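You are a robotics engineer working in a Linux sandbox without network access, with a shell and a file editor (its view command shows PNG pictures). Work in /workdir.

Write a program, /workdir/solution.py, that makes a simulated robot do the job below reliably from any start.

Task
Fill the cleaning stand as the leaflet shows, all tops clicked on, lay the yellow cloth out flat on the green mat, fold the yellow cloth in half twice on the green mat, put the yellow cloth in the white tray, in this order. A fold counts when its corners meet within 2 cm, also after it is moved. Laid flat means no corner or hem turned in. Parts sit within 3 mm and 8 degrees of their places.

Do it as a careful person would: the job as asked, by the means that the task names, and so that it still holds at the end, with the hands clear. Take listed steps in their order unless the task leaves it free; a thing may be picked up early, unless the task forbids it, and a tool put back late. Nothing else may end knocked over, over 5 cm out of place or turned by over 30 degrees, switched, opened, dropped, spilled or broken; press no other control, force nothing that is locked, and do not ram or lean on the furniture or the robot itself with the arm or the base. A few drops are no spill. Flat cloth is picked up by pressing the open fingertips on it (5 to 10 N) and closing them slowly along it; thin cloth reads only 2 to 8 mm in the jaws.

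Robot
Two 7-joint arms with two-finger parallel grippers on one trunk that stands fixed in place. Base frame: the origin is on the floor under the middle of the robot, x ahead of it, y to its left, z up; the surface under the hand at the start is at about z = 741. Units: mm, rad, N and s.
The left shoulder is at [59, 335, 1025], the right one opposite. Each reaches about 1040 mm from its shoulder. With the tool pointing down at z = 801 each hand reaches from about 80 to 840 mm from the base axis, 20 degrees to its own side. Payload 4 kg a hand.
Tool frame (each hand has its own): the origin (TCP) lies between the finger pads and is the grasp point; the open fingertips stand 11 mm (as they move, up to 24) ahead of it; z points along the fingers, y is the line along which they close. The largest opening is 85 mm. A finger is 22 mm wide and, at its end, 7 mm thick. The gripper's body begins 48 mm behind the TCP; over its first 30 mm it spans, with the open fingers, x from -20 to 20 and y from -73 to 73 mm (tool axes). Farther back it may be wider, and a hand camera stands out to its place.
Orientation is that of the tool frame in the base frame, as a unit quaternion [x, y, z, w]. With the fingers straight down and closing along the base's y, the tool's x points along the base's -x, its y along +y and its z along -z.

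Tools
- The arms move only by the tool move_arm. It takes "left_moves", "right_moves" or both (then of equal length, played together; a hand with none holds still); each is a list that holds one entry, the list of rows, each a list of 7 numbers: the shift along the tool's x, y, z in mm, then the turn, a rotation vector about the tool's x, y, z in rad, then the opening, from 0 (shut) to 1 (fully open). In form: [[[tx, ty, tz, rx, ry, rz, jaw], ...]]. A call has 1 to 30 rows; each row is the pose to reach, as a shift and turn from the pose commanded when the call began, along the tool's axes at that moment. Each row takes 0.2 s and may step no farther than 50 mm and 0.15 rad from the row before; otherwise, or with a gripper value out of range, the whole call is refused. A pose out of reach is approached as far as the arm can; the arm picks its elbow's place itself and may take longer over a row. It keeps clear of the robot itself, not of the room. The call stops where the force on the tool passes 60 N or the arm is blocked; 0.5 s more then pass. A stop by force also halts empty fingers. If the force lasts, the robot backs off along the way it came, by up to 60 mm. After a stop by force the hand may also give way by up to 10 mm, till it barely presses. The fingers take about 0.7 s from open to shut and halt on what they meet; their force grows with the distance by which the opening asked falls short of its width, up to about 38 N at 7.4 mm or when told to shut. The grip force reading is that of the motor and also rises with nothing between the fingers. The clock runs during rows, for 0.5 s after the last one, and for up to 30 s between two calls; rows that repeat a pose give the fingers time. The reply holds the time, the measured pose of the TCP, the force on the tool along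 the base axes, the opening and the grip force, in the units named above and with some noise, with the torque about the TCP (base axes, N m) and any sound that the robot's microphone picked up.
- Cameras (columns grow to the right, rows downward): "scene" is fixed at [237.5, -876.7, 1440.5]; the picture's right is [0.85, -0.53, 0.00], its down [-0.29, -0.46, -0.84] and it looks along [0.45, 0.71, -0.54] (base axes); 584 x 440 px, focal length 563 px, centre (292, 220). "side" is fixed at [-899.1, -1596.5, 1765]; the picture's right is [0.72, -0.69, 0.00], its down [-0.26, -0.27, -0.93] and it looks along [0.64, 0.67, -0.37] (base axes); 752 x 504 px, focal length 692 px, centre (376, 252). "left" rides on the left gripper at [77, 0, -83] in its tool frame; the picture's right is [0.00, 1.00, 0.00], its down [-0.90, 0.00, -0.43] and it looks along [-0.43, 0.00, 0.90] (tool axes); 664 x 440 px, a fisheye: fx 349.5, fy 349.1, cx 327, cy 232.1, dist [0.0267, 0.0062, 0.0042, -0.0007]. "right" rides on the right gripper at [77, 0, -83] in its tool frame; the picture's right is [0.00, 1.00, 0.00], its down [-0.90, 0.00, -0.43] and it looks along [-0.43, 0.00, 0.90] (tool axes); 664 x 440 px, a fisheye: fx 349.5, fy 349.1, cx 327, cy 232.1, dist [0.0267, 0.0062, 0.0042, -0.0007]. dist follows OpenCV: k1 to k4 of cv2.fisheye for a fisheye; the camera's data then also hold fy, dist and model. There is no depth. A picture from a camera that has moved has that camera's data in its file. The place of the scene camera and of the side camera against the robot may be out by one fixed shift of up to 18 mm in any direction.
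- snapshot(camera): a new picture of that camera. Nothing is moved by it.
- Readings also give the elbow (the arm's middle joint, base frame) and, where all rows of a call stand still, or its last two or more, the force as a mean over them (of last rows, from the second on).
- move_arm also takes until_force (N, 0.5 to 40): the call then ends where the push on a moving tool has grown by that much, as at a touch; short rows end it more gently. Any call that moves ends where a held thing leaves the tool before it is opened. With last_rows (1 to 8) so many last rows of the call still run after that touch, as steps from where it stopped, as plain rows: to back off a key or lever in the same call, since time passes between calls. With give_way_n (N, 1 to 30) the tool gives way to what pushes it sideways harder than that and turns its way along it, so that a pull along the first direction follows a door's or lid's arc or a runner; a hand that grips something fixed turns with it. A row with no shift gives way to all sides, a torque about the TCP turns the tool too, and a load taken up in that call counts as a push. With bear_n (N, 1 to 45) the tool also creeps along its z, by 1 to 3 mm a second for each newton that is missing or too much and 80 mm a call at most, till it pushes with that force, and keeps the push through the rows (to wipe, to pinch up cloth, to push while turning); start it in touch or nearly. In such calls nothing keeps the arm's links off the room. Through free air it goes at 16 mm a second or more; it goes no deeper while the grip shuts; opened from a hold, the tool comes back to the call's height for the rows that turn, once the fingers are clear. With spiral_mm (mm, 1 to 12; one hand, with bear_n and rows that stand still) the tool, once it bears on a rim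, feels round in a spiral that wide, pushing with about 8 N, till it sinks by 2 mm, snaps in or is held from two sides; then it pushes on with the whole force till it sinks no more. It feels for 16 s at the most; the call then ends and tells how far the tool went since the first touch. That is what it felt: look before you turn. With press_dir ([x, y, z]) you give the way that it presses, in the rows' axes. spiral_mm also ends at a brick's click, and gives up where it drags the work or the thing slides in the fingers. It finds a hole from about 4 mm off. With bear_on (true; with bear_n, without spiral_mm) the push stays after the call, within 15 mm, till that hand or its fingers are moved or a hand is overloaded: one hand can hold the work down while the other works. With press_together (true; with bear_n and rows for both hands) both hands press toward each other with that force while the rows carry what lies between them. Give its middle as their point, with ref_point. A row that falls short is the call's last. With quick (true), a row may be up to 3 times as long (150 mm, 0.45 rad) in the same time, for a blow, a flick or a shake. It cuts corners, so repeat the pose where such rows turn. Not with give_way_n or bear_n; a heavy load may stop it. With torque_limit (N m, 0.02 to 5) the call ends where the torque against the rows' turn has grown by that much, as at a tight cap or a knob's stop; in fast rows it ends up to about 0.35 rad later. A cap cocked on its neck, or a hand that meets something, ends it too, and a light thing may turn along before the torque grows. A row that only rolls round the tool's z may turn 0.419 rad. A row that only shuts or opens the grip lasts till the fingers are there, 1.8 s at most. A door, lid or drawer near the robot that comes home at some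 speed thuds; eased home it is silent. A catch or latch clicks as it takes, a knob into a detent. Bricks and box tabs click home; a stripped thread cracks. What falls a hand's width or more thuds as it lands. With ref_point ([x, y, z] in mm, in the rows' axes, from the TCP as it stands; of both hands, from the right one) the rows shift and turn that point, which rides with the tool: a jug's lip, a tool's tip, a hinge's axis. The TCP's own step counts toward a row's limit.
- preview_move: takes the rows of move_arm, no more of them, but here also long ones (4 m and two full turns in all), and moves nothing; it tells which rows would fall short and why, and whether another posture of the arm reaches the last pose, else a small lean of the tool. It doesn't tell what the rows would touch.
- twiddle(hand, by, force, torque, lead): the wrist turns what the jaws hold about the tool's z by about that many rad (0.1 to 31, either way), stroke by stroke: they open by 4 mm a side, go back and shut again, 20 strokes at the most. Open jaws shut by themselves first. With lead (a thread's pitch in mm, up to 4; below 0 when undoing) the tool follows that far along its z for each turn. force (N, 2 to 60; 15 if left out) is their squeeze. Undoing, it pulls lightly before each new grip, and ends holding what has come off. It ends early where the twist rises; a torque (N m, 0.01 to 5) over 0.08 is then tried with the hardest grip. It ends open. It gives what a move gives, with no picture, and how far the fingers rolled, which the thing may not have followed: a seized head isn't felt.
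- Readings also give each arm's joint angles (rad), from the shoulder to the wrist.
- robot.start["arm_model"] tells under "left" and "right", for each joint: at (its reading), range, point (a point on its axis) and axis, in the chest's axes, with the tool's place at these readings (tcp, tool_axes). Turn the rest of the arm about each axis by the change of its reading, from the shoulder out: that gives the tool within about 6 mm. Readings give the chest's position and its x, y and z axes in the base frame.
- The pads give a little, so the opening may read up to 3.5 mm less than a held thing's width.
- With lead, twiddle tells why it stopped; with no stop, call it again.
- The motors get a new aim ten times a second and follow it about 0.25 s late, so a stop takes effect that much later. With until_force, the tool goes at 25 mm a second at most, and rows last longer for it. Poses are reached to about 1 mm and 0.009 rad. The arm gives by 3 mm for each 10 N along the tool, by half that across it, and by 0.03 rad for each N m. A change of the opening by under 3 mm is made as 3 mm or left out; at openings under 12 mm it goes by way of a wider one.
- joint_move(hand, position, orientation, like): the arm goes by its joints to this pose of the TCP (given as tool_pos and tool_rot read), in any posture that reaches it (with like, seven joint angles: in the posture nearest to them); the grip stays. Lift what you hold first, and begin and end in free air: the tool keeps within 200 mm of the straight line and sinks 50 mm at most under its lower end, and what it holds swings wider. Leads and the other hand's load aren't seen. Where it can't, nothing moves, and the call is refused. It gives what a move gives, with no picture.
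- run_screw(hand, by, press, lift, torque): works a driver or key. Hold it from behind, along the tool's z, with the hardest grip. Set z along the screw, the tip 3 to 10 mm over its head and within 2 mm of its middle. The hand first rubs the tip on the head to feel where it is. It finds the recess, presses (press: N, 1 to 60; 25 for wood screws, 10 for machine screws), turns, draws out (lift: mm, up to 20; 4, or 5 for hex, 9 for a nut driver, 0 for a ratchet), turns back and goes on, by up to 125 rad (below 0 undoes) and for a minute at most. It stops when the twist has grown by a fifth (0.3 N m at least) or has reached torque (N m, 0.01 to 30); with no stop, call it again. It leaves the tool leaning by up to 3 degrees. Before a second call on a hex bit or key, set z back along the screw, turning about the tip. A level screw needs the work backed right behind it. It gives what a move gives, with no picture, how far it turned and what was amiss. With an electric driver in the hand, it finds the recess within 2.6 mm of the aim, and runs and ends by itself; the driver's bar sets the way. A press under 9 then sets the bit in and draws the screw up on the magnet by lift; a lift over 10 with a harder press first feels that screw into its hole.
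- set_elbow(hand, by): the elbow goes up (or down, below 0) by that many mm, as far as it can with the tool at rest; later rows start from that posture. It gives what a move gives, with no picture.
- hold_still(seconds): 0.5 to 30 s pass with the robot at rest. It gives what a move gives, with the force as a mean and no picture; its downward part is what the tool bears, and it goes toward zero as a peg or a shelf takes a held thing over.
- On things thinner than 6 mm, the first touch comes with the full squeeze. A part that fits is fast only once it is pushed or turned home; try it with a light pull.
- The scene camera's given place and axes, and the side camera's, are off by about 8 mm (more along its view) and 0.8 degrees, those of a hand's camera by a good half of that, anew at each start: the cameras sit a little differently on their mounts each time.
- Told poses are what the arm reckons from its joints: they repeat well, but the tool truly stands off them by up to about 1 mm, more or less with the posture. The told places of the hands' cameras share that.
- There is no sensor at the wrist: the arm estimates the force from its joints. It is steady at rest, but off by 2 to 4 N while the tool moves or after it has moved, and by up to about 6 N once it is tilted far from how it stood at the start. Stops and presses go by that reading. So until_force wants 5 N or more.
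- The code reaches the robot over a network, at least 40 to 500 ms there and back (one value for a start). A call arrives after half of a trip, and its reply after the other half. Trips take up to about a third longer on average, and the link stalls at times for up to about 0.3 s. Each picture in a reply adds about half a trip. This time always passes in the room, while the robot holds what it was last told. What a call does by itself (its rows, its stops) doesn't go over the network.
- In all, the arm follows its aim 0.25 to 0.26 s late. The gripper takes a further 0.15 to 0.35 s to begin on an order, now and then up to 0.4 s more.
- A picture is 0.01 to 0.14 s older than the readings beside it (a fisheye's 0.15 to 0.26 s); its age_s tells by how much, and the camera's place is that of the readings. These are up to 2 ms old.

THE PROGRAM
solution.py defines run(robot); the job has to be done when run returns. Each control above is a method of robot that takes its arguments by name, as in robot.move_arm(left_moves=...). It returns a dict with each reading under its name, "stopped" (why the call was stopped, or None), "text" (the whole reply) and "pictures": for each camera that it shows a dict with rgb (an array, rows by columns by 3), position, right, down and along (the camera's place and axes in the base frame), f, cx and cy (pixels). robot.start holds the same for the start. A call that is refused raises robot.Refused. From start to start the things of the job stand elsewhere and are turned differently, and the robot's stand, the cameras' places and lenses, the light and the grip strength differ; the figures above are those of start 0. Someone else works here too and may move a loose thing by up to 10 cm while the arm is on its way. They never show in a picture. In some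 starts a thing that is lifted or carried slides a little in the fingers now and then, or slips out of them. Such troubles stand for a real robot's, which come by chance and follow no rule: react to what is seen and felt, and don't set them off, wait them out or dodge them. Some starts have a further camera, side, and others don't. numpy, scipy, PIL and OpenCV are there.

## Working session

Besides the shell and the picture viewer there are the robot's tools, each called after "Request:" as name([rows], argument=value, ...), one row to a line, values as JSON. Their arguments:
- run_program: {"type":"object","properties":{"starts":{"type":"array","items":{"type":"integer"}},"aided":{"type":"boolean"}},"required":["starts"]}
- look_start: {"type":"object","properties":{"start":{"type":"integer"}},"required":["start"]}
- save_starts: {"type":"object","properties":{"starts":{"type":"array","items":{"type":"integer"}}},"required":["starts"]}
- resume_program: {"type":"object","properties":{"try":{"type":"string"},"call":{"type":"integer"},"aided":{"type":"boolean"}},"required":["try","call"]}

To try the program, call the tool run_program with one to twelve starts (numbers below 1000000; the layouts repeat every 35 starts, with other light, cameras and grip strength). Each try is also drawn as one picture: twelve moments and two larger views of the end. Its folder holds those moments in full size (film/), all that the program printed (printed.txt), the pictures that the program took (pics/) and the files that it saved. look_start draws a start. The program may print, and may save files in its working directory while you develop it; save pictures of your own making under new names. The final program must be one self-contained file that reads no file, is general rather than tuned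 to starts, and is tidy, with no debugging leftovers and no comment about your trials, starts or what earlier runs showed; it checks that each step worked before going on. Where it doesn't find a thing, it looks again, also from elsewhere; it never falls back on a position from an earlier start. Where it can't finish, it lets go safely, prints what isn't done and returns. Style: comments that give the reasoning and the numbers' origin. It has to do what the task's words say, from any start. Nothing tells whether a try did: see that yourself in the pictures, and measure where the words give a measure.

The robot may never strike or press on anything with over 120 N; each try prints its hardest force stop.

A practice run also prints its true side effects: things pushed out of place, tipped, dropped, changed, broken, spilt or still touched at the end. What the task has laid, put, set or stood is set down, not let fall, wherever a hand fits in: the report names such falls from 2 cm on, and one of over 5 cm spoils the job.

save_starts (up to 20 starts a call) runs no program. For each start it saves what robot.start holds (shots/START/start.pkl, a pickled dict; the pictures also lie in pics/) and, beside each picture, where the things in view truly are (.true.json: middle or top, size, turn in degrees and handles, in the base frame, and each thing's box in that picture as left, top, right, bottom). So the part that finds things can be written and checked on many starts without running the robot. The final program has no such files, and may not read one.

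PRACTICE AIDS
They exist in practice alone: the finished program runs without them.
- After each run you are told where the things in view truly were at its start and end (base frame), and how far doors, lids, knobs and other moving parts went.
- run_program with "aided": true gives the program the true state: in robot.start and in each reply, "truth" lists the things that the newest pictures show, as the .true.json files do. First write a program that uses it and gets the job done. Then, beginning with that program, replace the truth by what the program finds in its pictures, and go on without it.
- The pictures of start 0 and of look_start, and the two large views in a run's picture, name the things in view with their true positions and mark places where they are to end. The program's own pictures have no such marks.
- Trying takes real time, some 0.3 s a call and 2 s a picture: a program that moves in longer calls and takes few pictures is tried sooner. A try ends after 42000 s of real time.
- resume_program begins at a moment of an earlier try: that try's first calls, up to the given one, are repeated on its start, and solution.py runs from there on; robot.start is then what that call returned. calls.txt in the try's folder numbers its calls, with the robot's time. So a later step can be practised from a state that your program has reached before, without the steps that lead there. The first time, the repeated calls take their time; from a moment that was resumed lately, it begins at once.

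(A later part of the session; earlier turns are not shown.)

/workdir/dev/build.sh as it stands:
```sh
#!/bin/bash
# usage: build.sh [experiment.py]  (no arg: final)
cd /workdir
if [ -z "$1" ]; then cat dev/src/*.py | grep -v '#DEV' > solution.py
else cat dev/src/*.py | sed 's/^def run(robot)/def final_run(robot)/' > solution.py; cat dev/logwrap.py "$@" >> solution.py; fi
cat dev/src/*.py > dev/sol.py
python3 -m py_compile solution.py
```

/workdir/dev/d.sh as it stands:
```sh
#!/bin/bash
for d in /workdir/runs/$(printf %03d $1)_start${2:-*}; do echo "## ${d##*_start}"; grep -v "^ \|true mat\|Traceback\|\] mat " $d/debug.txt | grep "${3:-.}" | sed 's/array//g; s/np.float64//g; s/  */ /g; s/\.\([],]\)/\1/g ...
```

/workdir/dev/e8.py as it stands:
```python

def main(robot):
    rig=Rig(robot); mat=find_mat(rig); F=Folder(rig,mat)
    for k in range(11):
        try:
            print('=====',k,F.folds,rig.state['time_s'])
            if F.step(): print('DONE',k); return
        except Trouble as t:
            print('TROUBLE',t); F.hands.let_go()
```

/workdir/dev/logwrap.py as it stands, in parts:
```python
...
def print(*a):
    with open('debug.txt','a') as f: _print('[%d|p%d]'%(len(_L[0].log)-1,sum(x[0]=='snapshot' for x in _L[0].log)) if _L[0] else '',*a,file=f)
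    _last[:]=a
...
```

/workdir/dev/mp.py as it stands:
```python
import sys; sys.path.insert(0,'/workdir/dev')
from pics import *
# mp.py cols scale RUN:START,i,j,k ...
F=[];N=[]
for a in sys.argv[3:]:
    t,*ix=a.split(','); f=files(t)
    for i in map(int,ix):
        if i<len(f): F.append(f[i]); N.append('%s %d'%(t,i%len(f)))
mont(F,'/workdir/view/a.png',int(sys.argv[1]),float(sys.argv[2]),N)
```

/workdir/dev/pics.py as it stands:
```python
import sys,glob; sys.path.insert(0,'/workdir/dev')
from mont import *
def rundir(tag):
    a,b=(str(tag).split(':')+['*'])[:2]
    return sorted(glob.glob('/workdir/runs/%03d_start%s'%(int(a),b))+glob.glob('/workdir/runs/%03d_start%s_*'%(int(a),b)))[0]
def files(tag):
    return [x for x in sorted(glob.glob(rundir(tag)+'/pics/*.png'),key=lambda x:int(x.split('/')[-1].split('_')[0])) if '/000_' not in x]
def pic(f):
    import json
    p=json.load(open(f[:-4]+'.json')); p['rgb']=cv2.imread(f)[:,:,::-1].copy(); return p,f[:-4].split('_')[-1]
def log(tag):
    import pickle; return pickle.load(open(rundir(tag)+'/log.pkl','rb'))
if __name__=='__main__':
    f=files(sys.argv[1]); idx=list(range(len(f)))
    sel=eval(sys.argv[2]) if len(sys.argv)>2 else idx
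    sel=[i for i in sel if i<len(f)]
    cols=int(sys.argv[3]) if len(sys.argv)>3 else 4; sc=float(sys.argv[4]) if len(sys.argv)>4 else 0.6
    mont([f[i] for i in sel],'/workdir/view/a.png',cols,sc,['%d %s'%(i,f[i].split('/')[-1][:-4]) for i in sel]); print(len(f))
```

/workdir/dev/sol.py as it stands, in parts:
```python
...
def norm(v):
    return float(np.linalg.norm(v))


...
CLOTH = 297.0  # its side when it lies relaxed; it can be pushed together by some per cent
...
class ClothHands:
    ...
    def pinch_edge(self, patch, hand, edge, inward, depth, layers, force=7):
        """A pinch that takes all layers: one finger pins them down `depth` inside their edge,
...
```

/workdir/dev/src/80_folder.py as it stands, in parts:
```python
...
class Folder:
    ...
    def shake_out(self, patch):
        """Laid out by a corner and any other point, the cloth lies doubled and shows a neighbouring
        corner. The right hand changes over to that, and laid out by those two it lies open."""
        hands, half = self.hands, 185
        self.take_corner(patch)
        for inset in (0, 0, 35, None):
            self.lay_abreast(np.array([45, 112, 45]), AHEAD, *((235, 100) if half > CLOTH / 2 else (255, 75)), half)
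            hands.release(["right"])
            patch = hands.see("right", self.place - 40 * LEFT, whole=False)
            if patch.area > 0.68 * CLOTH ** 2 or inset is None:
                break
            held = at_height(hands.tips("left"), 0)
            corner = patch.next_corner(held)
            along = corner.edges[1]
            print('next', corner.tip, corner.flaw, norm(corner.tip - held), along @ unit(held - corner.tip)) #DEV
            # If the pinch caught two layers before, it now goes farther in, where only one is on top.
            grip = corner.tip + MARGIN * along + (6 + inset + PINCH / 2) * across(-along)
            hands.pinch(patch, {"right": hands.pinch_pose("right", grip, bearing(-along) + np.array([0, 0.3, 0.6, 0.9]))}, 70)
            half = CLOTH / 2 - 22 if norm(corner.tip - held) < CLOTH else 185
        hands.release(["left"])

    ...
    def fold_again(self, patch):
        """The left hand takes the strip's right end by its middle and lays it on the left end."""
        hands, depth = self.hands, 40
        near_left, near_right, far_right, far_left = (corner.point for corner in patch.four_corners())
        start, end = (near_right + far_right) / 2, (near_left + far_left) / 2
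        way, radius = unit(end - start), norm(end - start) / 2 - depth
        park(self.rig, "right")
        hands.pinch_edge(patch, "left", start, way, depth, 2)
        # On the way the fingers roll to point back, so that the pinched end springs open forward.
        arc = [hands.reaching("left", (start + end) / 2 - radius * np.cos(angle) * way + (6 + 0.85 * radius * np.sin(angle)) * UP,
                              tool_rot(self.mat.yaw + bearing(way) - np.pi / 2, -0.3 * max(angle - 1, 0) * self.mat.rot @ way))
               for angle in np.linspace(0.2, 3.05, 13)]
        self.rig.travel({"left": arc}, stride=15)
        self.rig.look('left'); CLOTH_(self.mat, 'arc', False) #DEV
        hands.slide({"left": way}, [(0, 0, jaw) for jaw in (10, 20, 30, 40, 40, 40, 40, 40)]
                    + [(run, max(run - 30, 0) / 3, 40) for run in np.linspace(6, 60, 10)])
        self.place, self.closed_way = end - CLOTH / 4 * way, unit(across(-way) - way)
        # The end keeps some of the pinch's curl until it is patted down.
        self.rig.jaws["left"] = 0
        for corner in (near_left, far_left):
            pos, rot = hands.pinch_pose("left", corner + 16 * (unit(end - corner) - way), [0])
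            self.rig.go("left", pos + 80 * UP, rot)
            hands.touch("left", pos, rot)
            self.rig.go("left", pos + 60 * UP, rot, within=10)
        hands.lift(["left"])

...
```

Request:
resume_program(try="029_start0", call=284, aided=true)

```text
start 0: the program ran to its end; ended at 873 s after 81 calls; force stops 0; side effects: none; picture: runs/030_start0/film.png
truly, at the start (base frame, mm): screen spray bottle middle [447.0, 433.0, 783.0], turned -11.0 degrees; dust blower bulb middle [584.0, 410.0, 780.0], turned -148.0 degrees; glue remover bottle middle [454.0, 357.0, 773.0], turned -65.0 degrees; swab tube middle [455.0, 510.0, 776.0], turned -33.0 degrees; lens brush middle [438.0, 301.0, 774.0], turned -79.0 degrees; spray cap middle [518.0, 258.0, 752.0], turned 13.0 degrees; blower nozzle middle [590.0, 303.0, 747.0], turned -52.0 degrees; dropper cap middle [519.0, 337.0, 748.0], turned -89.0 degrees; swab cap middle [444.0, 252.0, 748.0], turned 75.0 degrees; yellow cloth middle [495.0, -374.0, 758.0], its own corners [[580.0, -338.0, 740.0], [553.0, -418.0, 740.0], [424.0, -395.0, 740.0], [416.0, -272.0, 740.0]], 29% lying open; green mat top [586.0, 11.0, 741.0], turned -93.0 degrees; tray top [771.0, -354.0, 743.0], turned -55.0 degrees; cleaning stand middle [675.0, 336.0, 754.0], turned -93.0 degrees
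truly, at the end (base frame, mm): screen spray bottle middle [447.0, 433.0, 783.0], turned -11.0 degrees; dust blower bulb middle [584.0, 410.0, 780.0], turned -148.0 degrees; glue remover bottle middle [454.0, 357.0, 773.0], turned -65.0 degrees; swab tube middle [455.0, 510.0, 776.0], turned -33.0 degrees; lens brush middle [438.0, 301.0, 774.0], turned -79.0 degrees; spray cap middle [518.0, 258.0, 752.0], turned 13.0 degrees; blower nozzle middle [590.0, 303.0, 747.0], turned -52.0 degrees; dropper cap middle [519.0, 337.0, 748.0], turned -89.0 degrees; swab cap middle [444.0, 252.0, 748.0], turned 75.0 degrees; yellow cloth middle [483.0, 20.0, 745.0], its own corners [[441.0, 169.0, 742.0], [420.0, -120.0, 742.0], [412.0, -122.0, 744.0], [432.0, 171.0, 742.0]], 46% lying open; green mat top [586.0, 11.0, 741.0], turned -93.0 degrees; tray top [771.0, -354.0, 743.0], turned -55.0 degrees; cleaning stand middle [675.0, 336.0, 754.0], turned -93.0 degrees
real 255 s; CLOTH after [[-155, 150, 1], [-159, -140, 1], [-166, -142, 3], [-164, 151, 1]] 0.46 t 872.6
```

```bash
cd /workdir; dev/d.sh 30 0 'TRIAL\|CLOTH\|felt\|rror\|Troub' 170; python3 dev/mp.py 4 0.6 30:0,3,4,6,7,10,11,13,14
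```

```text
## 0
[5|p1] CLOTH [[-170, 152, 1], [-171, -146, 3], [-174, -149, 5], [-174, 150, 3]] 0.51 t 728.7
[11|p2] felt right [ -99.36 -128.8 -4.41] pitch -0.00
[13|p3] CLOTH [[-170, 152, 1], [-153, -137, 2], [-153, -144, 1], [-174, 148, 3]] 0.46 t 744.0
[13|p3] TRIAL 52 2 7 8.4
[16|p4] CLOTH after [[-170, 152, 1], [-161, -142, 1], [-158, -146, 2], [-174, 148, 3]] 0.48 t 750.0
[22|p5] felt right [-99.75 136.61 -1.55] pitch 0.00
[24|p6] CLOTH [[-159, 148, 6], [-161, -142, 1], [-158, -146, 2], [-165, 145, 15]] 0.45 t 765.3
[24|p6] TRIAL 40 1 12 7.2
[27|p7] CLOTH after [[-164, 152, 1], [-161, -142, 1], [-158, -146, 2], [-170, 149, 2]] 0.47 t 771.3
[32|p8] CLOTH [[-164, 152, 1], [-161, -142, 1], [-158, -146, 2], [-170, 149, 2]] 0.47 t 779.3
[38|p9] felt right [ -99.44 -131.04 -4.22] pitch -0.00
[40|p10] CLOTH [[-164, 152, 1], [-154, -140, 1], [-147, -140, 2], [-170, 149, 2]] 0.45 t 794.7
[40|p10] TRIAL 52 1 12 3.6
[43|p11] CLOTH after [[-164, 152, 1], [-158, -141, 1], [-155, -145, 2], [-170, 149, 2]] 0.47 t 800.7
[49|p12] felt right [-98.26 132.74 -4.12] pitch -0.00
[51|p13] CLOTH [[-145, 145, 1], [-159, -141, 1], [-156, -144, 2], [-151, 146, 3]] 0.43 t 816.4
[51|p13] TRIAL 52 1 12 2.8
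[54|p14] CLOTH after [[-154, 151, 1], [-159, -141, 1], [-156, -144, 2], [-166, 150, 1]] 0.46 t 822.6
[59|p15] CLOTH [[-154, 151, 1], [-159, -141, 1], [-156, -144, 2], [-166, 150, 1]] 0.46 t 830.3
[65|p16] felt right [ -98.5 -137.56 10.63] pitch -0.00
[67|p17] CLOTH [[-154, 151, 1], [-158, -140, 5], [-154, -141, 15], [-166, 150, 1]] 0.45 t 845.1
[67|p17] TRIAL 40 1 12 2.4
[70|p18] CLOTH after [[-154, 151, 1], [-159, -140, 1], [-162, -144, 3], [-166, 150, 1]] 0.46 t 851.1
[76|p19] felt right [-103.81 136.74 -4.52] pitch 0.00
[78|p20] CLOTH [[-147, 141, 3], [-159, -140, 1], [-166, -142, 3], [-149, 145, 6]] 0.44 t 866.5
[78|p20] TRIAL 52 2 7 4.8
[81|p21] CLOTH after [[-155, 150, 1], [-159, -140, 1], [-166, -142, 3], [-164, 151, 1]] 0.46 t 872.6
```

View /workdir/view/a.png

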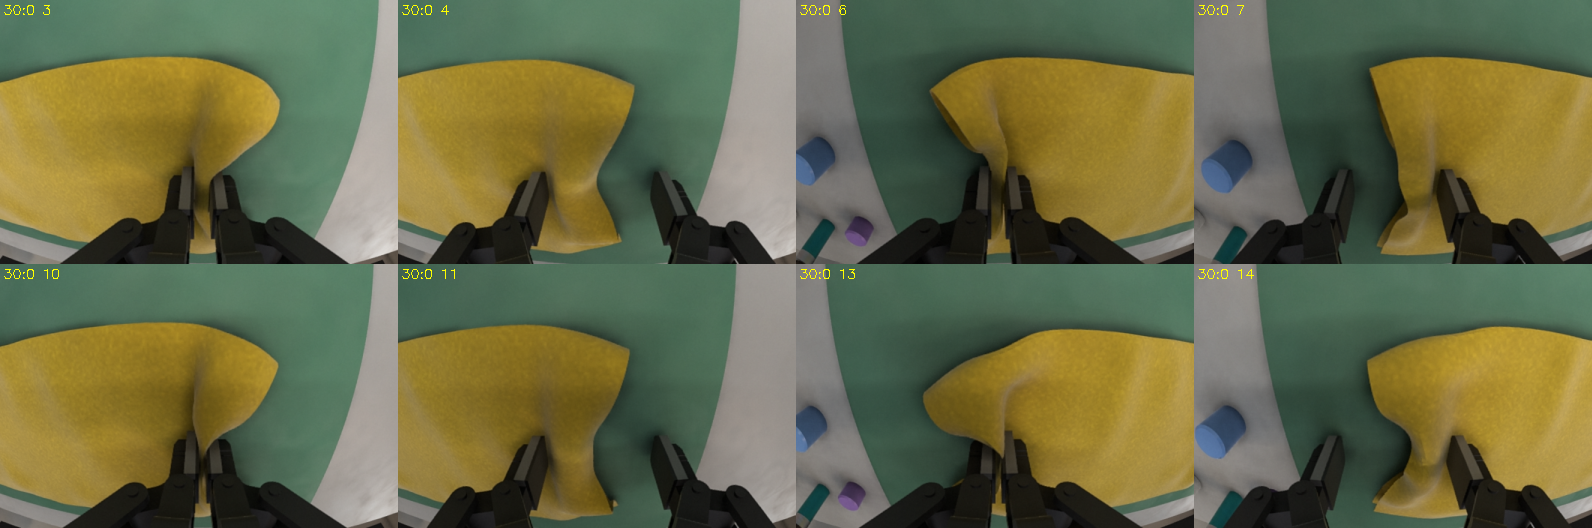

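```bash
cd /workdir; python3 - <<'E'
p='dev/src/80_folder.py'; s=open(p).read()
s=s.replace("hands, half = self.hands, 185\n","hands, half = self.hands, 0\n")
s=s.replace("*((235, 100) if half > CLOTH / 2 else (255, 75)), half)","*((255, 75) if half else (235, 100)), half)")
s=s.replace("if norm(corner.tip - held) < CLOTH else 185","if norm(corner.tip - held) < CLOTH else 0")
s=s.replace("        hands, depth = self.hands, 40\n","        hands, depth = self.hands, 40\n        depth = [30, 40, 50][int(self.rig.state['time_s'] * 10) % 3]; print('DEPTH', depth) #DEV\n")
s=s.replace('hands.pinch_edge(patch, "left", start, way, depth, 2)','hands.pinch_edge(patch, "left", start, way, depth, 1.5, 10)')
open(p,'w').write(s)
E
dev/build.sh dev/e8.py
```

```text
(no output)
```

Request:
run_program(starts=[1,25,17,2,21,3,24,10,11,5], aided=true)

```text
start 1: the program ran to its end; ended at 1761 s after 653 calls; force stops 0; side effects: none; picture: runs/031_start1/film.png
truly, at the start (base frame, mm): screen spray bottle middle [509.0, 422.0, 779.0], turned -73.0 degrees; dust blower bulb middle [516.0, 265.0, 776.0], turned -130.0 degrees; glue remover bottle middle [427.0, 496.0, 769.0], turned 167.0 degrees; swab tube middle [544.0, 377.0, 772.0], turned -44.0 degrees; lens brush middle [588.0, 294.0, 770.0], turned -103.0 degrees; spray cap middle [601.0, 369.0, 748.0], turned -54.0 degrees; blower nozzle middle [567.0, 494.0, 743.0], turned -120.0 degrees; dropper cap middle [430.0, 265.0, 744.0], turned -1.0 degrees; swab cap middle [408.0, 319.0, 744.0], turned 169.0 degrees; yellow cloth middle [592.0, -299.0, 753.0], its own corners [[651.0, -238.0, 746.0], [662.0, -316.0, 737.0], [543.0, -359.0, 736.0], [497.0, -226.0, 736.0]], 28% lying open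; green mat top [636.0, 48.0, 737.0], turned -83.0 degrees; tray top [946.0, -234.0, 739.0], turned -58.0 degrees; cleaning stand middle [668.0, 384.0, 750.0], turned -83.0 degrees; leaflet middle [935.0, 308.0, 868.0], turned -81.0 degrees
truly, at the end (base frame, mm): screen spray bottle middle [509.0, 422.0, 779.0], turned -73.0 degrees; dust blower bulb middle [516.0, 265.0, 776.0], turned -130.0 degrees; glue remover bottle middle [427.0, 496.0, 769.0], turned 167.0 degrees; swab tube middle [544.0, 377.0, 772.0], turned -44.0 degrees; lens brush middle [588.0, 294.0, 770.0], turned -103.0 degrees; spray cap middle [601.0, 369.0, 748.0], turned -54.0 degrees; blower nozzle middle [567.0, 494.0, 743.0], turned -120.0 degrees; dropper cap middle [430.0, 265.0, 744.0], turned -1.0 degrees; swab cap middle [408.0, 319.0, 744.0], turned 169.0 degrees; yellow cloth middle [616.0, 38.0, 739.0], its own corners [[775.0, -91.0, 738.0], [739.0, 201.0, 740.0], [452.0, 162.0, 738.0], [509.0, -121.0, 741.0]], 94% lying open; green mat top [636.0, 48.0, 737.0], turned -83.0 degrees; tray top [946.0, -234.0, 739.0], turned -58.0 degrees; cleaning stand middle [668.0, 384.0, 750.0], turned -83.0 degrees
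truly, parts that move: teal mailer left front ear turns from 90 (shut) to 0 (open) degrees: -0 at the start, -0 to -0 on the way, -0 at the end; teal mailer left inner wall turns from 90 (shut) to 0 (open) degrees: 0 at the start, 0 to 0 on the way, 0 at the end; teal mailer left wall top turns from 90 (shut) to 0 (open) degrees: 0 at the start, 0 to 0 on the way, 0 at the end; teal mailer left outer wall turns from 90 (shut) to 0 (open) degrees: 0 at the start, 0 to 0 on the way, 0 at the end
real 4337 s; slid (array([-144.,  130.,   -3.]), array([0.8, 0.8, 4.3])) (array([-145., -150.,   -2.]), array([3.8, 1. , 4.9])) None

start 25: the program ran to its end; ended at 1295 s after 520 calls; force stops 0; side effects: none; picture: runs/031_start25/film.png
truly, at the start (base frame, mm): screen spray bottle middle [577.0, 452.0, 791.0], turned -69.0 degrees; dust blower bulb middle [643.0, 503.0, 787.0], turned 159.0 degrees; glue remover bottle middle [581.0, 504.0, 781.0], turned -66.0 degrees; swab tube middle [596.0, 287.0, 784.0], turned 99.0 degrees; lens brush middle [640.0, 390.0, 781.0], turned -78.0 degrees; spray cap middle [508.0, 492.0, 760.0], turned 171.0 degrees; blower nozzle middle [546.0, 401.0, 755.0], turned -166.0 degrees; dropper cap middle [543.0, 294.0, 755.0], turned 41.0 degrees; swab cap middle [674.0, 428.0, 756.0], turned -74.0 degrees; yellow cloth middle [638.0, -362.0, 766.0], its own corners [[722.0, -338.0, 748.0], [688.0, -415.0, 749.0], [544.0, -385.0, 754.0], [566.0, -260.0, 748.0]], 27% lying open; green mat top [699.0, 51.0, 749.0], turned -86.0 degrees; tray top [1023.0, -204.0, 751.0], turned -110.0 degrees; cleaning stand middle [746.0, 385.0, 762.0], turned -86.0 degrees
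truly, at the end (base frame, mm): screen spray bottle middle [577.0, 452.0, 791.0], turned -69.0 degrees; dust blower bulb middle [643.0, 503.0, 787.0], turned 159.0 degrees; glue remover bottle middle [581.0, 504.0, 781.0], turned -66.0 degrees; swab tube middle [596.0, 287.0, 784.0], turned 99.0 degrees; lens brush middle [640.0, 390.0, 781.0], turned -78.0 degrees; spray cap middle [508.0, 492.0, 760.0], turned 171.0 degrees; blower nozzle middle [546.0, 401.0, 755.0], turned -166.0 degrees; dropper cap middle [543.0, 294.0, 755.0], turned 41.0 degrees; swab cap middle [674.0, 428.0, 756.0], turned -74.0 degrees; yellow cloth middle [675.0, 49.0, 751.0], its own corners [[791.0, 217.0, 750.0], [827.0, -68.0, 761.0], [556.0, -120.0, 750.0], [539.0, 174.0, 750.0]], 94% lying open; green mat top [699.0, 51.0, 749.0], turned -86.0 degrees; tray top [1023.0, -204.0, 751.0], turned -110.0 degrees; cleaning stand middle [746.0, 385.0, 762.0], turned -86.0 degrees
truly, parts that move: teal mailer left front ear turns from 90 (shut) to 0 (open) degrees: -0 at the start, -0 to -0 on the way, -0 at the end; teal mailer left inner wall turns from 90 (shut) to 0 (open) degrees: 0 at the start, 0 to 0 on the way, 0 at the end; teal mailer left wall top turns from 90 (shut) to 0 (open) degrees: 0 at the start, 0 to 0 on the way, 0 at the end; teal mailer left outer wall turns from 90 (shut) to 0 (open) degrees: 0 at the start, 0 to 0 on the way, 0 at the end
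real 2902 s; slid (array([-145.,  129.,   -2.]), array([ 1.2, -0.8,  4.7])) (array([-144., -146.,   -3.]), array([2.3, 0.6, 3.7])) None

start 17: the program ran to its end; ended at 2032 s after 697 calls; force stops 0; side effects: none; picture: runs/031_start17/film.png
truly, at the start (base frame, mm): screen spray bottle middle [420.0, 368.0, 783.0], turned -84.0 degrees; dust blower bulb middle [569.0, 360.0, 779.0], turned -26.0 degrees; glue remover bottle middle [392.0, 537.0, 773.0], turned -6.0 degrees; swab tube middle [385.0, 313.0, 776.0], turned -66.0 degrees; lens brush middle [433.0, 312.0, 773.0], turned -75.0 degrees; spray cap middle [349.0, 480.0, 752.0], turned -73.0 degrees; blower nozzle middle [562.0, 419.0, 747.0], turned 25.0 degrees; dropper cap middle [463.0, 384.0, 747.0], turned 107.0 degrees; swab cap middle [529.0, 567.0, 748.0], turned 52.0 degrees; yellow cloth middle [553.0, -315.0, 758.0], its own corners [[619.0, -242.0, 740.0], [644.0, -332.0, 740.0], [503.0, -396.0, 740.0], [469.0, -258.0, 740.0]], 30% lying open; green mat top [609.0, 102.0, 741.0], turned -83.0 degrees; tray top [926.0, -136.0, 743.0], turned -116.0 degrees; cleaning stand middle [640.0, 438.0, 754.0], turned -83.0 degrees
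truly, at the end (base frame, mm): screen spray bottle middle [420.0, 368.0, 783.0], turned -84.0 degrees; dust blower bulb middle [569.0, 360.0, 779.0], turned -26.0 degrees; glue remover bottle middle [392.0, 537.0, 773.0], turned -6.0 degrees; swab tube middle [385.0, 313.0, 776.0], turned -66.0 degrees; lens brush middle [433.0, 312.0, 773.0], turned -75.0 degrees; spray cap middle [349.0, 480.0, 752.0], turned -73.0 degrees; blower nozzle middle [562.0, 419.0, 747.0], turned 25.0 degrees; dropper cap middle [463.0, 384.0, 747.0], turned 107.0 degrees; swab cap middle [529.0, 567.0, 748.0], turned 52.0 degrees; yellow cloth middle [643.0, 94.0, 753.0], its own corners [[608.0, 199.0, 742.0], [645.0, 26.0, 743.0], [550.0, -51.0, 742.0], [639.0, 119.0, 750.0]], 38% lying open; green mat top [609.0, 102.0, 741.0], turned -83.0 degrees; tray top [926.0, -136.0, 743.0], turned -116.0 degrees; cleaning stand middle [640.0, 438.0, 754.0], turned -83.0 degrees; leaflet middle [936.0, 339.0, 871.0], turned -84.0 degrees
truly, parts that move: teal mailer left front ear turns from 90 (shut) to 0 (open) degrees: -0 at the start, -0 to -0 on the way, -0 at the end; teal mailer left inner wall turns from 90 (shut) to 0 (open) degrees: 0 at the start, 0 to 0 on the way, 0 at the end; teal mailer left wall top turns from 90 (shut) to 0 (open) degrees: 0 at the start, 0 to 0 on the way, 0 at the end; teal mailer left outer wall turns from 90 (shut) to 0 (open) degrees: 0 at the start, 0 to 0 on the way, 0 at the end; teal mailer left back ear turns from 90 (shut) to 0 (open) degrees: 0 at the start, 0 to 0 on the way, 0 at the end
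real 5450 s; CLOTH  [[46, 140, 62], [29, -80, 2], [-75, -146, 1], [33, 13, 9]] 0.34 t 2027.1

start 2: the program ran to its end; ended at 819 s after 351 calls; force stops 0; side effects: none; picture: runs/031_start2/film.png
truly, at the start (base frame, mm): screen spray bottle middle [498.0, 389.0, 792.0], turned -56.0 degrees; dust blower bulb middle [583.0, 349.0, 789.0], turned -86.0 degrees; glue remover bottle middle [502.0, 451.0, 782.0], turned -27.0 degrees; swab tube middle [458.0, 500.0, 785.0], turned -160.0 degrees; lens brush middle [522.0, 280.0, 783.0], turned -80.0 degrees; spray cap middle [598.0, 441.0, 761.0], turned -77.0 degrees; blower nozzle middle [514.0, 523.0, 756.0], turned -177.0 degrees; dropper cap middle [473.0, 311.0, 757.0], turned 106.0 degrees; swab cap middle [575.0, 289.0, 757.0], turned 1.0 degrees; yellow cloth middle [616.0, -276.0, 767.0], its own corners [[705.0, -249.0, 749.0], [658.0, -325.0, 749.0], [533.0, -290.0, 749.0], [615.0, -180.0, 749.0]], 29% lying open; green mat top [650.0, 62.0, 750.0], turned -85.0 degrees; tray top [901.0, -247.0, 752.0], turned -55.0 degrees; cleaning stand middle [692.0, 397.0, 763.0], turned -85.0 degrees
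truly, at the end (base frame, mm): screen spray bottle middle [498.0, 389.0, 792.0], turned -56.0 degrees; dust blower bulb middle [583.0, 349.0, 789.0], turned -86.0 degrees; glue remover bottle middle [502.0, 451.0, 782.0], turned -27.0 degrees; swab tube middle [458.0, 500.0, 785.0], turned -160.0 degrees; lens brush middle [525.0, 308.0, 756.0], turned -5.0 degrees; spray cap middle [598.0, 441.0, 761.0], turned -77.0 degrees; blower nozzle middle [514.0, 523.0, 756.0], turned -177.0 degrees; dropper cap middle [473.0, 311.0, 757.0], turned 106.0 degrees; swab cap middle [575.0, 289.0, 757.0], turned 1.0 degrees; yellow cloth middle [905.0, -281.0, 757.0], its own corners [[815.0, -299.0, 764.0], [808.0, -294.0, 753.0], [809.0, -297.0, 763.0], [803.0, -288.0, 765.0]], 25% lying open; green mat top [650.0, 62.0, 750.0], turned -85.0 degrees; tray top [901.0, -247.0, 752.0], turned -55.0 degrees; teal mailer left front ear middle [546.0, -644.0, 750.0], turned to -0.0 degrees (shut 90.0, open 0.0); teal mailer left inner wall middle [638.0, -553.0, 750.0], turned to 0.0 degrees (shut 90.0, open 0.0); teal mailer left wall top middle [641.0, -590.0, 750.0], turned to 0.0 degrees (shut 90.0, open 0.0); teal mailer left outer wall middle [644.0, -628.0, 750.0], turned to 0.0 degrees (shut 90.0, open 0.0)
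truly, parts that move: teal mailer left front ear turns from 90 (shut) to 0 (open) degrees: -0 at the start, -0 to -0 on the way, -0 at the end; teal mailer left inner wall turns from 90 (shut) to 0 (open) degrees: 0 at the start, 0 to 0 on the way, 0 at the end; teal mailer left wall top turns from 90 (shut) to 0 (open) degrees: 0 at the start, 0 to 0 on the way, 0 at the end; teal mailer left outer wall turns from 90 (shut) to 0 (open) degrees: 0 at the start, 0 to 0 on the way, 0 at the end; teal mailer left back ear turns from 90 (shut) to 0 (open) degrees: 0 at the start, 0 to 0 on the way, 0 at the end; teal mailer left lid wing turns from 90 (shut) to 0 (open) degrees: 0 at the start, 0 to 0 on the way, 0 at the end
real 1265 s; TROUBLE the cloth is out of reach

start 21: the program ran to its end; ended at 513 s after 211 calls; force stops 0; side effects: none; picture: runs/031_start21/film.png
truly, at the start (base frame, mm): screen spray bottle middle [461.0, 386.0, 780.0], turned 101.0 degrees; dust blower bulb middle [523.0, 490.0, 776.0], turned 164.0 degrees; glue remover bottle middle [591.0, 421.0, 770.0], turned 45.0 degrees; swab tube middle [518.0, 307.0, 773.0], turned 104.0 degrees; lens brush middle [576.0, 303.0, 770.0], turned -112.0 degrees; spray cap middle [649.0, 426.0, 749.0], turned -5.0 degrees; blower nozzle middle [498.0, 236.0, 744.0], turned 173.0 degrees; dropper cap middle [665.0, 497.0, 744.0], turned 150.0 degrees; swab cap middle [645.0, 314.0, 745.0], turned -93.0 degrees; yellow cloth middle [652.0, -413.0, 755.0], its own corners [[720.0, -364.0, 736.0], [729.0, -444.0, 736.0], [590.0, -456.0, 736.0], [637.0, -325.0, 755.0]], 23% lying open; green mat top [687.0, 9.0, 738.0], turned -86.0 degrees; tray top [897.0, -335.0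, 740.0], turned -100.0 degrees; cleaning stand middle [734.0, 343.0, 751.0], turned -86.0 degrees
truly, at the end (base frame, mm): screen spray bottle middle [461.0, 386.0, 780.0], turned 101.0 degrees; dust blower bulb middle [523.0, 490.0, 776.0], turned 164.0 degrees; glue remover bottle middle [591.0, 421.0, 770.0], turned 45.0 degrees; swab tube middle [518.0, 307.0, 773.0], turned 104.0 degrees; lens brush middle [576.0, 303.0, 770.0], turned -112.0 degrees; spray cap middle [649.0, 426.0, 749.0], turned -5.0 degrees; blower nozzle middle [498.0, 236.0, 744.0], turned 173.0 degrees; dropper cap middle [665.0, 497.0, 744.0], turned 150.0 degrees; swab cap middle [645.0, 314.0, 745.0], turned -93.0 degrees; yellow cloth middle [575.0, 80.0, 743.0], its own corners [[504.0, 156.0, 741.0], [501.0, 144.0, 739.0], [506.0, 148.0, 738.0], [501.0, 135.0, 746.0]], 26% lying open; green mat top [687.0, 9.0, 738.0], turned -86.0 degrees; tray top [897.0, -335.0, 740.0], turned -100.0 degrees; cleaning stand middle [734.0, 343.0, 751.0], turned -86.0 degrees; teal mailer left front ear middle [571.0, -696.0, 737.0], turned to -0.0 degrees (shut 90.0, open 0.0); teal mailer left inner wall middle [665.0, -606.0, 737.0], turned to 0.0 degrees (shut 90.0, open 0.0); leaflet middle [999.0, 279.0, 868.0], turned -85.0 degrees
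truly, parts that move: teal mailer left front ear turns from 90 (shut) to 0 (open) degrees: -0 at the start, -0 to -0 on the way, -0 at the end; teal mailer left inner wall turns from 90 (shut) to 0 (open) degrees: 0 at the start, 0 to 0 on the way, 0 at the end; teal mailer left wall top turns from 90 (shut) to 0 (open) degrees: 0 at the start, 0 to 0 on the way, 0 at the end; teal mailer left outer wall turns from 90 (shut) to 0 (open) degrees: 0 at the start, 0 to 0 on the way, 0 at the end
 Trouble("the left elbow would come too near the wall")
<run_path>.Trouble: the left elbow would come too near the wall

real 1231 s;

start 3: the program ran to its end; ended at 562 s after 241 calls; force stops 0; side effects: none; picture: runs/031_start3/film.png
truly, at the start (base frame, mm): screen spray bottle middle [626.0, 523.0, 776.0], turned -57.0 degrees; dust blower bulb middle [513.0, 400.0, 772.0], turned -139.0 degrees; glue remover bottle middle [613.0, 465.0, 766.0], turned -98.0 degrees; swab tube middle [442.0, 405.0, 769.0], turned -31.0 degrees; lens brush middle [594.0, 351.0, 766.0], turned -121.0 degrees; spray cap middle [433.0, 309.0, 745.0], turned 65.0 degrees; blower nozzle middle [508.0, 323.0, 740.0], turned 141.0 degrees; dropper cap middle [546.0, 504.0, 740.0], turned -163.0 degrees; swab cap middle [587.0, 278.0, 741.0], turned 51.0 degrees; yellow cloth middle [577.0, -286.0, 751.0], its own corners [[658.0, -273.0, 733.0], [633.0, -355.0, 739.0], [512.0, -277.0, 733.0], [597.0, -187.0, 733.0]], 26% lying open; green mat top [669.0, 61.0, 734.0], turned -85.0 degrees; tray top [875.0, -299.0, 736.0], turned -96.0 degrees; cleaning stand middle [708.0, 397.0, 747.0], turned -85.0 degrees
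truly, at the end (base frame, mm): screen spray bottle middle [626.0, 523.0, 776.0], turned -57.0 degrees; dust blower bulb middle [513.0, 400.0, 772.0], turned -139.0 degrees; glue remover bottle middle [613.0, 465.0, 766.0], turned -98.0 degrees; swab tube middle [442.0, 405.0, 769.0], turned -31.0 degrees; lens brush middle [594.0, 351.0, 766.0], turned -121.0 degrees; spray cap middle [433.0, 309.0, 745.0], turned 65.0 degrees; blower nozzle middle [508.0, 323.0, 740.0], turned 141.0 degrees; swab cap middle [587.0, 278.0, 741.0], turned 51.0 degrees; yellow cloth middle [862.0, -305.0, 740.0], its own corners [[799.0, -238.0, 747.0], [788.0, -243.0, 737.0], [787.0, -243.0, 739.0], [797.0, -222.0, 737.0]], 27% lying open; green mat top [669.0, 61.0, 734.0], turned -85.0 degrees; tray top [875.0, -299.0, 736.0], turned -96.0 degrees; white tray middle [875.0, -299.0, 744.0], turned -96.0 degrees; teal mailer left inner wall middle [664.0, -554.0, 733.0], turned to 0.0 degrees (shut 90.0, open 0.0); teal mailer left wall top middle [668.0, -591.0, 733.0], turned to 0.0 degrees (shut 90.0, open 0.0); teal mailer left back ear middle [772.0, -627.0, 733.0], turned to 0.0 degrees (shut 90.0, open 0.0); teal mailer left outer wall middle [671.0, -628.0, 733.0], turned to 0.0 degrees (shut 90.0, open 0.0)
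truly, parts that move: teal mailer left front ear turns from 90 (shut) to 0 (open) degrees: -0 at the start, -0 to -0 on the way, -0 at the end; teal mailer left inner wall turns from 90 (shut) to 0 (open) degrees: 0 at the start, 0 to 0 on the way, 0 at the end; teal mailer left wall top turns from 90 (shut) to 0 (open) degrees: 0 at the start, 0 to 0 on the way, 0 at the end; teal mailer left outer wall turns from 90 (shut) to 0 (open) degrees: 0 at the start, 0 to 0 on the way, 0 at the end; teal mailer left back ear turns from 90 (shut) to 0 (open) degrees: 0 at the start, 0 to 0 on the way, 0 at the end; teal mailer left lid wing turns from 90 (shut) to 0 (open) degrees: 0 at the start, 0 to 0 on the way, 0 at the end
real 1152 s; DONE 5

start 24: the program ran to its end; ended at 803 s after 301 calls; force stops 0; side effects: none; picture: runs/031_start24/film.png
truly, at the start (base frame, mm): screen spray bottle middle [530.0, 151.0, 780.0], turned 128.0 degrees; dust blower bulb middle [614.0, 171.0, 777.0], turned 180.0 degrees; glue remover bottle middle [645.0, 286.0, 770.0], turned 166.0 degrees; swab tube middle [469.0, 323.0, 773.0], turned -176.0 degrees; lens brush middle [596.0, 236.0, 771.0], turned -65.0 degrees; spray cap middle [544.0, 293.0, 749.0], turned 157.0 degrees; blower nozzle middle [575.0, 373.0, 744.0], turned -50.0 degrees; dropper cap middle [492.0, 240.0, 745.0], turned -107.0 degrees; swab cap middle [495.0, 368.0, 745.0], turned 27.0 degrees; yellow cloth middle [502.0, -446.0, 753.0], its own corners [[588.0, -444.0, 737.0], [538.0, -512.0, 737.0], [429.0, -439.0, 737.0], [463.0, -324.0, 737.0]], 30% lying open; green mat top [624.0, -89.0, 738.0], turned -94.0 degrees; tray top [759.0, -468.0, 740.0], turned -88.0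 degrees; cleaning stand middle [718.0, 235.0, 751.0], turned -94.0 degrees
truly, at the end (base frame, mm): screen spray bottle middle [526.0, 196.0, 780.0], turned 143.0 degrees; dust blower bulb middle [614.0, 171.0, 777.0], turned 180.0 degrees; glue remover bottle middle [645.0, 286.0, 770.0], turned 166.0 degrees; swab tube middle [469.0, 323.0, 773.0], turned -176.0 degrees; lens brush middle [596.0, 236.0, 771.0], turned -65.0 degrees; spray cap middle [544.0, 293.0, 749.0], turned 157.0 degrees; blower nozzle middle [575.0, 373.0, 744.0], turned -50.0 degrees; dropper cap middle [492.0, 240.0, 745.0], turned -107.0 degrees; swab cap middle [495.0, 368.0, 745.0], turned 27.0 degrees; yellow cloth middle [529.0, -1.0, 744.0], its own corners [[466.0, 71.0, 741.0], [472.0, 84.0, 744.0], [493.0, 71.0, 762.0], [467.0, 70.0, 739.0]], 26% lying open; green mat top [624.0, -89.0, 738.0], turned -94.0 degrees; tray top [759.0, -468.0, 740.0], turned -88.0 degrees; cleaning stand middle [718.0, 235.0, 751.0], turned -94.0 degrees; teal mailer left inner wall middle [515.0, -694.0, 738.0], turned to 0.0 degrees (shut 90.0, open 0.0); teal mailer left wall top middle [512.0, -731.0, 738.0], turned to 0.0 degrees (shut 90.0, open 0.0); leaflet middle [968.0, 130.0, 869.0], turned -87.0 degrees
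truly, parts that move: teal mailer left inner wall turns from 90 (shut) to 0 (open) degrees: 0 at the start, 0 to 0 on the way, 0 at the end; teal mailer left wall top turns from 90 (shut) to 0 (open) degrees: 0 at the start, 0 to 0 on the way, 0 at the end; teal mailer left front ear turns from 90 (shut) to 0 (open) degrees: -0 at the start, -0 to -0 on the way, -0 at the end; teal mailer left outer wall turns from 90 (shut) to 0 (open) degrees: 0 at the start, 0 to 0 on the way, 0 at the end
 Trouble("the left elbow would come too near the wall")
<run_path>.Trouble: the left elbow would come too near the wall

real 1752 s;

start 10: the program ran to its end; ended at 1238 s after 509 calls; force stops 0; side effects: none; picture: runs/031_start10/film.png
truly, at the start (base frame, mm): screen spray bottle middle [511.0, 361.0, 781.0], turned 135.0 degrees; dust blower bulb middle [583.0, 409.0, 778.0], turned -88.0 degrees; glue remover bottle middle [489.0, 486.0, 771.0], turned 162.0 degrees; swab tube middle [544.0, 481.0, 774.0], turned 134.0 degrees; lens brush middle [514.0, 305.0, 772.0], turned -55.0 degrees; spray cap middle [397.0, 448.0, 750.0], turned -100.0 degrees; blower nozzle middle [437.0, 238.0, 745.0], turned -7.0 degrees; dropper cap middle [592.0, 330.0, 746.0], turned -55.0 degrees; swab cap middle [528.0, 243.0, 746.0], turned 121.0 degrees; yellow cloth middle [512.0, -416.0, 757.0], its own corners [[579.0, -343.0, 738.0], [606.0, -436.0, 738.0], [458.0, -468.0, 738.0], [502.0, -327.0, 738.0]], 25% lying open; green mat top [598.0, -8.0, 739.0], turned -90.0 degrees; tray top [843.0, -336.0, 741.0], turned -80.0 degrees; cleaning stand middle [671.0, 321.0, 752.0], turned -90.0 degrees
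truly, at the end (base frame, mm): screen spray bottle middle [511.0, 361.0, 781.0], turned 135.0 degrees; dust blower bulb middle [583.0, 409.0, 778.0], turned -88.0 degrees; glue remover bottle middle [489.0, 486.0, 771.0], turned 162.0 degrees; swab tube middle [544.0, 481.0, 774.0], turned 134.0 degrees; lens brush middle [514.0, 305.0, 772.0], turned -55.0 degrees; spray cap middle [397.0, 448.0, 750.0], turned -100.0 degrees; blower nozzle middle [437.0, 238.0, 745.0], turned -7.0 degrees; dropper cap middle [592.0, 330.0, 746.0], turned -55.0 degrees; swab cap middle [528.0, 243.0, 746.0], turned 121.0 degrees; yellow cloth middle [556.0, -21.0, 743.0], its own corners [[440.0, -171.0, 742.0], [450.0, 121.0, 746.0], [592.0, 134.0, 741.0], [549.0, -154.0, 742.0]], 66% lying open; green mat top [598.0, -8.0, 739.0], turned -90.0 degrees; tray top [843.0, -336.0, 741.0], turned -80.0 degrees; cleaning stand middle [671.0, 321.0, 752.0], turned -90.0 degrees; leaflet middle [926.0, 77.0, 870.0], turned -91.0 degrees; white tray middle [843.0, -336.0, 750.0], turned -80.0 degrees
truly, parts that move: teal mailer left inner wall turns from 90 (shut) to 0 (open) degrees: 0 at the start, 0 to 0 on the way, 0 at the end; teal mailer left wall top turns from 90 (shut) to 0 (open) degrees: 0 at the start, 0 to 0 on the way, 0 at the end; teal mailer left front ear turns from 90 (shut) to 0 (open) degrees: -0 at the start, -0 to -0 on the way, -0 at the end; teal mailer left outer wall turns from 90 (shut) to 0 (open) degrees: 0 at the start, 0 to 0 on the way, 0 at the end; teal mailer left back ear turns from 90 (shut) to 0 (open) degrees: 0 at the start, 0 to 0 on the way, 0 at the end; teal mailer left lid wing turns from 90 (shut) to 0 (open) degrees: 0 at the start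, 0 to 0 on the way, 0 at the end
real 2632 s; CLOTH hang [[-238, -165, 75], [-226, 129, 78], [-242, 142, 240], [-250, -144, 189]] 0.16 t 1229.9

start 11: the program ran to its end; ended at 1593 s after 600 calls; force stops 0; side effects: none; picture: runs/031_start11/film.png
truly, at the start (base frame, mm): screen spray bottle middle [676.0, 348.0, 774.0], turned 81.0 degrees; dust blower bulb middle [633.0, 281.0, 770.0], turned 43.0 degrees; glue remover bottle middle [487.0, 325.0, 764.0], turned -66.0 degrees; swab tube middle [559.0, 496.0, 767.0], turned 140.0 degrees; lens brush middle [614.0, 386.0, 764.0], turned -85.0 degrees; spray cap middle [537.0, 417.0, 743.0], turned 176.0 degrees; blower nozzle middle [659.0, 427.0, 738.0], turned 159.0 degrees; dropper cap middle [546.0, 351.0, 739.0], turned 2.0 degrees; swab cap middle [458.0, 388.0, 739.0], turned -153.0 degrees; yellow cloth middle [546.0, -329.0, 752.0], its own corners [[619.0, -282.0, 737.0], [623.0, -362.0, 737.0], [500.0, -387.0, 731.0], [509.0, -237.0, 743.0]], 24% lying open; green mat top [655.0, 37.0, 732.0], turned -95.0 degrees; tray top [860.0, -315.0, 734.0], turned -62.0 degrees; cleaning stand middle [756.0, 359.0, 745.0], turned -95.0 degrees
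truly, at the end (base frame, mm): screen spray bottle middle [676.0, 348.0, 774.0], turned 81.0 degrees; dust blower bulb middle [633.0, 281.0, 770.0], turned 43.0 degrees; glue remover bottle middle [487.0, 325.0, 764.0], turned -66.0 degrees; swab tube middle [559.0, 496.0, 767.0], turned 140.0 degrees; lens brush middle [614.0, 386.0, 764.0], turned -85.0 degrees; spray cap middle [537.0, 417.0, 743.0], turned 176.0 degrees; dropper cap middle [546.0, 351.0, 739.0], turned 2.0 degrees; swab cap middle [458.0, 388.0, 739.0], turned -153.0 degrees; yellow cloth middle [639.0, 53.0, 735.0], its own corners [[789.0, 193.0, 733.0], [762.0, -90.0, 739.0], [489.0, -82.0, 736.0], [496.0, 194.0, 738.0]], 92% lying open; green mat top [655.0, 37.0, 732.0], turned -95.0 degrees; tray top [860.0, -315.0, 734.0], turned -62.0 degrees; cleaning stand middle [756.0, 359.0, 745.0], turned -95.0 degrees
truly, parts that move: teal mailer left inner wall turns from 90 (shut) to 0 (open) degrees: 0 at the start, 0 to 0 on the way, 0 at the end; teal mailer left front ear turns from 90 (shut) to 0 (open) degrees: -0 at the start, -0 to -0 on the way, -0 at the end; teal mailer left wall top turns from 90 (shut) to 0 (open) degrees: 0 at the start, 0 to 0 on the way, 0 at the end; teal mailer left outer wall turns from 90 (shut) to 0 (open) degrees: 0 at the start, 0 to 0 on the way, 0 at the end; teal mailer left back ear turns from 90 (shut) to 0 (open) degrees: 0 at the start, 0 to 0 on the way, 0 at the end; teal mailer front wall turns from 90 (shut) to 0 (open) degrees: 0 at the start, 0 to 0 on the way, 0 at the end
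real 3819 s; slid (array([-144.,  129.,   -3.]), array([ 3.8, -2.2,  4.6])) (array([-145., -126.,   -3.]), array([-0.9, -1. ,  5.3])) None

start 5: the program ran to its end; ended at 926 s after 359 calls; force stops 0; side effects: none; picture: runs/031_start5/film.png
truly, at the start (base frame, mm): screen spray bottle middle [444.0, 449.0, 786.0], turned -26.0 degrees; dust blower bulb middle [575.0, 371.0, 782.0], turned 55.0 degrees; glue remover bottle middle [695.0, 441.0, 776.0], turned -28.0 degrees; swab tube middle [455.0, 305.0, 779.0], turned 66.0 degrees; lens brush middle [550.0, 216.0, 776.0], turned -84.0 degrees; spray cap middle [440.0, 361.0, 755.0], turned -4.0 degrees; blower nozzle middle [602.0, 214.0, 750.0], turned -72.0 degrees; dropper cap middle [545.0, 260.0, 750.0], turned -137.0 degrees; swab cap middle [519.0, 311.0, 751.0], turned 98.0 degrees; yellow cloth middle [579.0, -385.0, 761.0], its own corners [[658.0, -386.0, 746.0], [599.0, -453.0, 744.0], [518.0, -378.0, 743.0], [534.0, -272.0, 743.0]], 24% lying open; green mat top [651.0, -45.0, 744.0], turned -91.0 degrees; tray top [811.0, -400.0, 746.0], turned -74.0 degrees; cleaning stand middle [724.0, 284.0, 757.0], turned -91.0 degrees; white tray middle [811.0, -400.0, 754.0], turned -74.0 degrees
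truly, at the end (base frame, mm): screen spray bottle middle [444.0, 449.0, 786.0], turned -26.0 degrees; dust blower bulb middle [575.0, 371.0, 782.0], turned 55.0 degrees; glue remover bottle middle [695.0, 441.0, 776.0], turned -28.0 degrees; swab tube middle [455.0, 305.0, 779.0], turned 66.0 degrees; lens brush middle [595.0, 248.0, 750.0], turned 169.0 degrees; spray cap middle [440.0, 361.0, 755.0], turned -4.0 degrees; blower nozzle middle [616.0, 218.0, 750.0], turned 13.0 degrees; dropper cap middle [524.0, 277.0, 750.0], turned -51.0 degrees; swab cap middle [519.0, 312.0, 751.0], turned 99.0 degrees; yellow cloth middle [551.0, 34.0, 750.0], its own corners [[482.0, 103.0, 745.0], [570.0, 9.0, 752.0], [493.0, 118.0, 767.0], [476.0, 95.0, 749.0]], 26% lying open; green mat top [651.0, -45.0, 744.0], turned -91.0 degrees; tray top [811.0, -400.0, 746.0], turned -74.0 degrees; cleaning stand middle [724.0, 284.0, 757.0], turned -91.0 degrees; teal mailer left inner wall middle [580.0, -656.0, 743.0], turned to 0.0 degrees (shut 90.0, open 0.0); teal mailer left front ear middle [480.0, -738.0, 743.0], turned to -0.0 degrees (shut 90.0, open 0.0); teal mailer left wall top middle [580.0, -693.0, 743.0], turned to 0.0 degrees (shut 90.0, open 0.0)
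truly, parts that move: teal mailer left inner wall turns from 90 (shut) to 0 (open) degrees: 0 at the start, 0 to 0 on the way, 0 at the end; teal mailer left front ear turns from 90 (shut) to 0 (open) degrees: -0 at the start, -0 to -0 on the way, -0 at the end; teal mailer left wall top turns from 90 (shut) to 0 (open) degrees: 0 at the start, 0 to 0 on the way, 0 at the end; teal mailer left outer wall turns from 90 (shut) to 0 (open) degrees: 0 at the start, 0 to 0 on the way, 0 at the end
 Trouble("the left elbow would come too near the wall")
<run_path>.Trouble: the left elbow would come too near the wall

real 2039 s;
```

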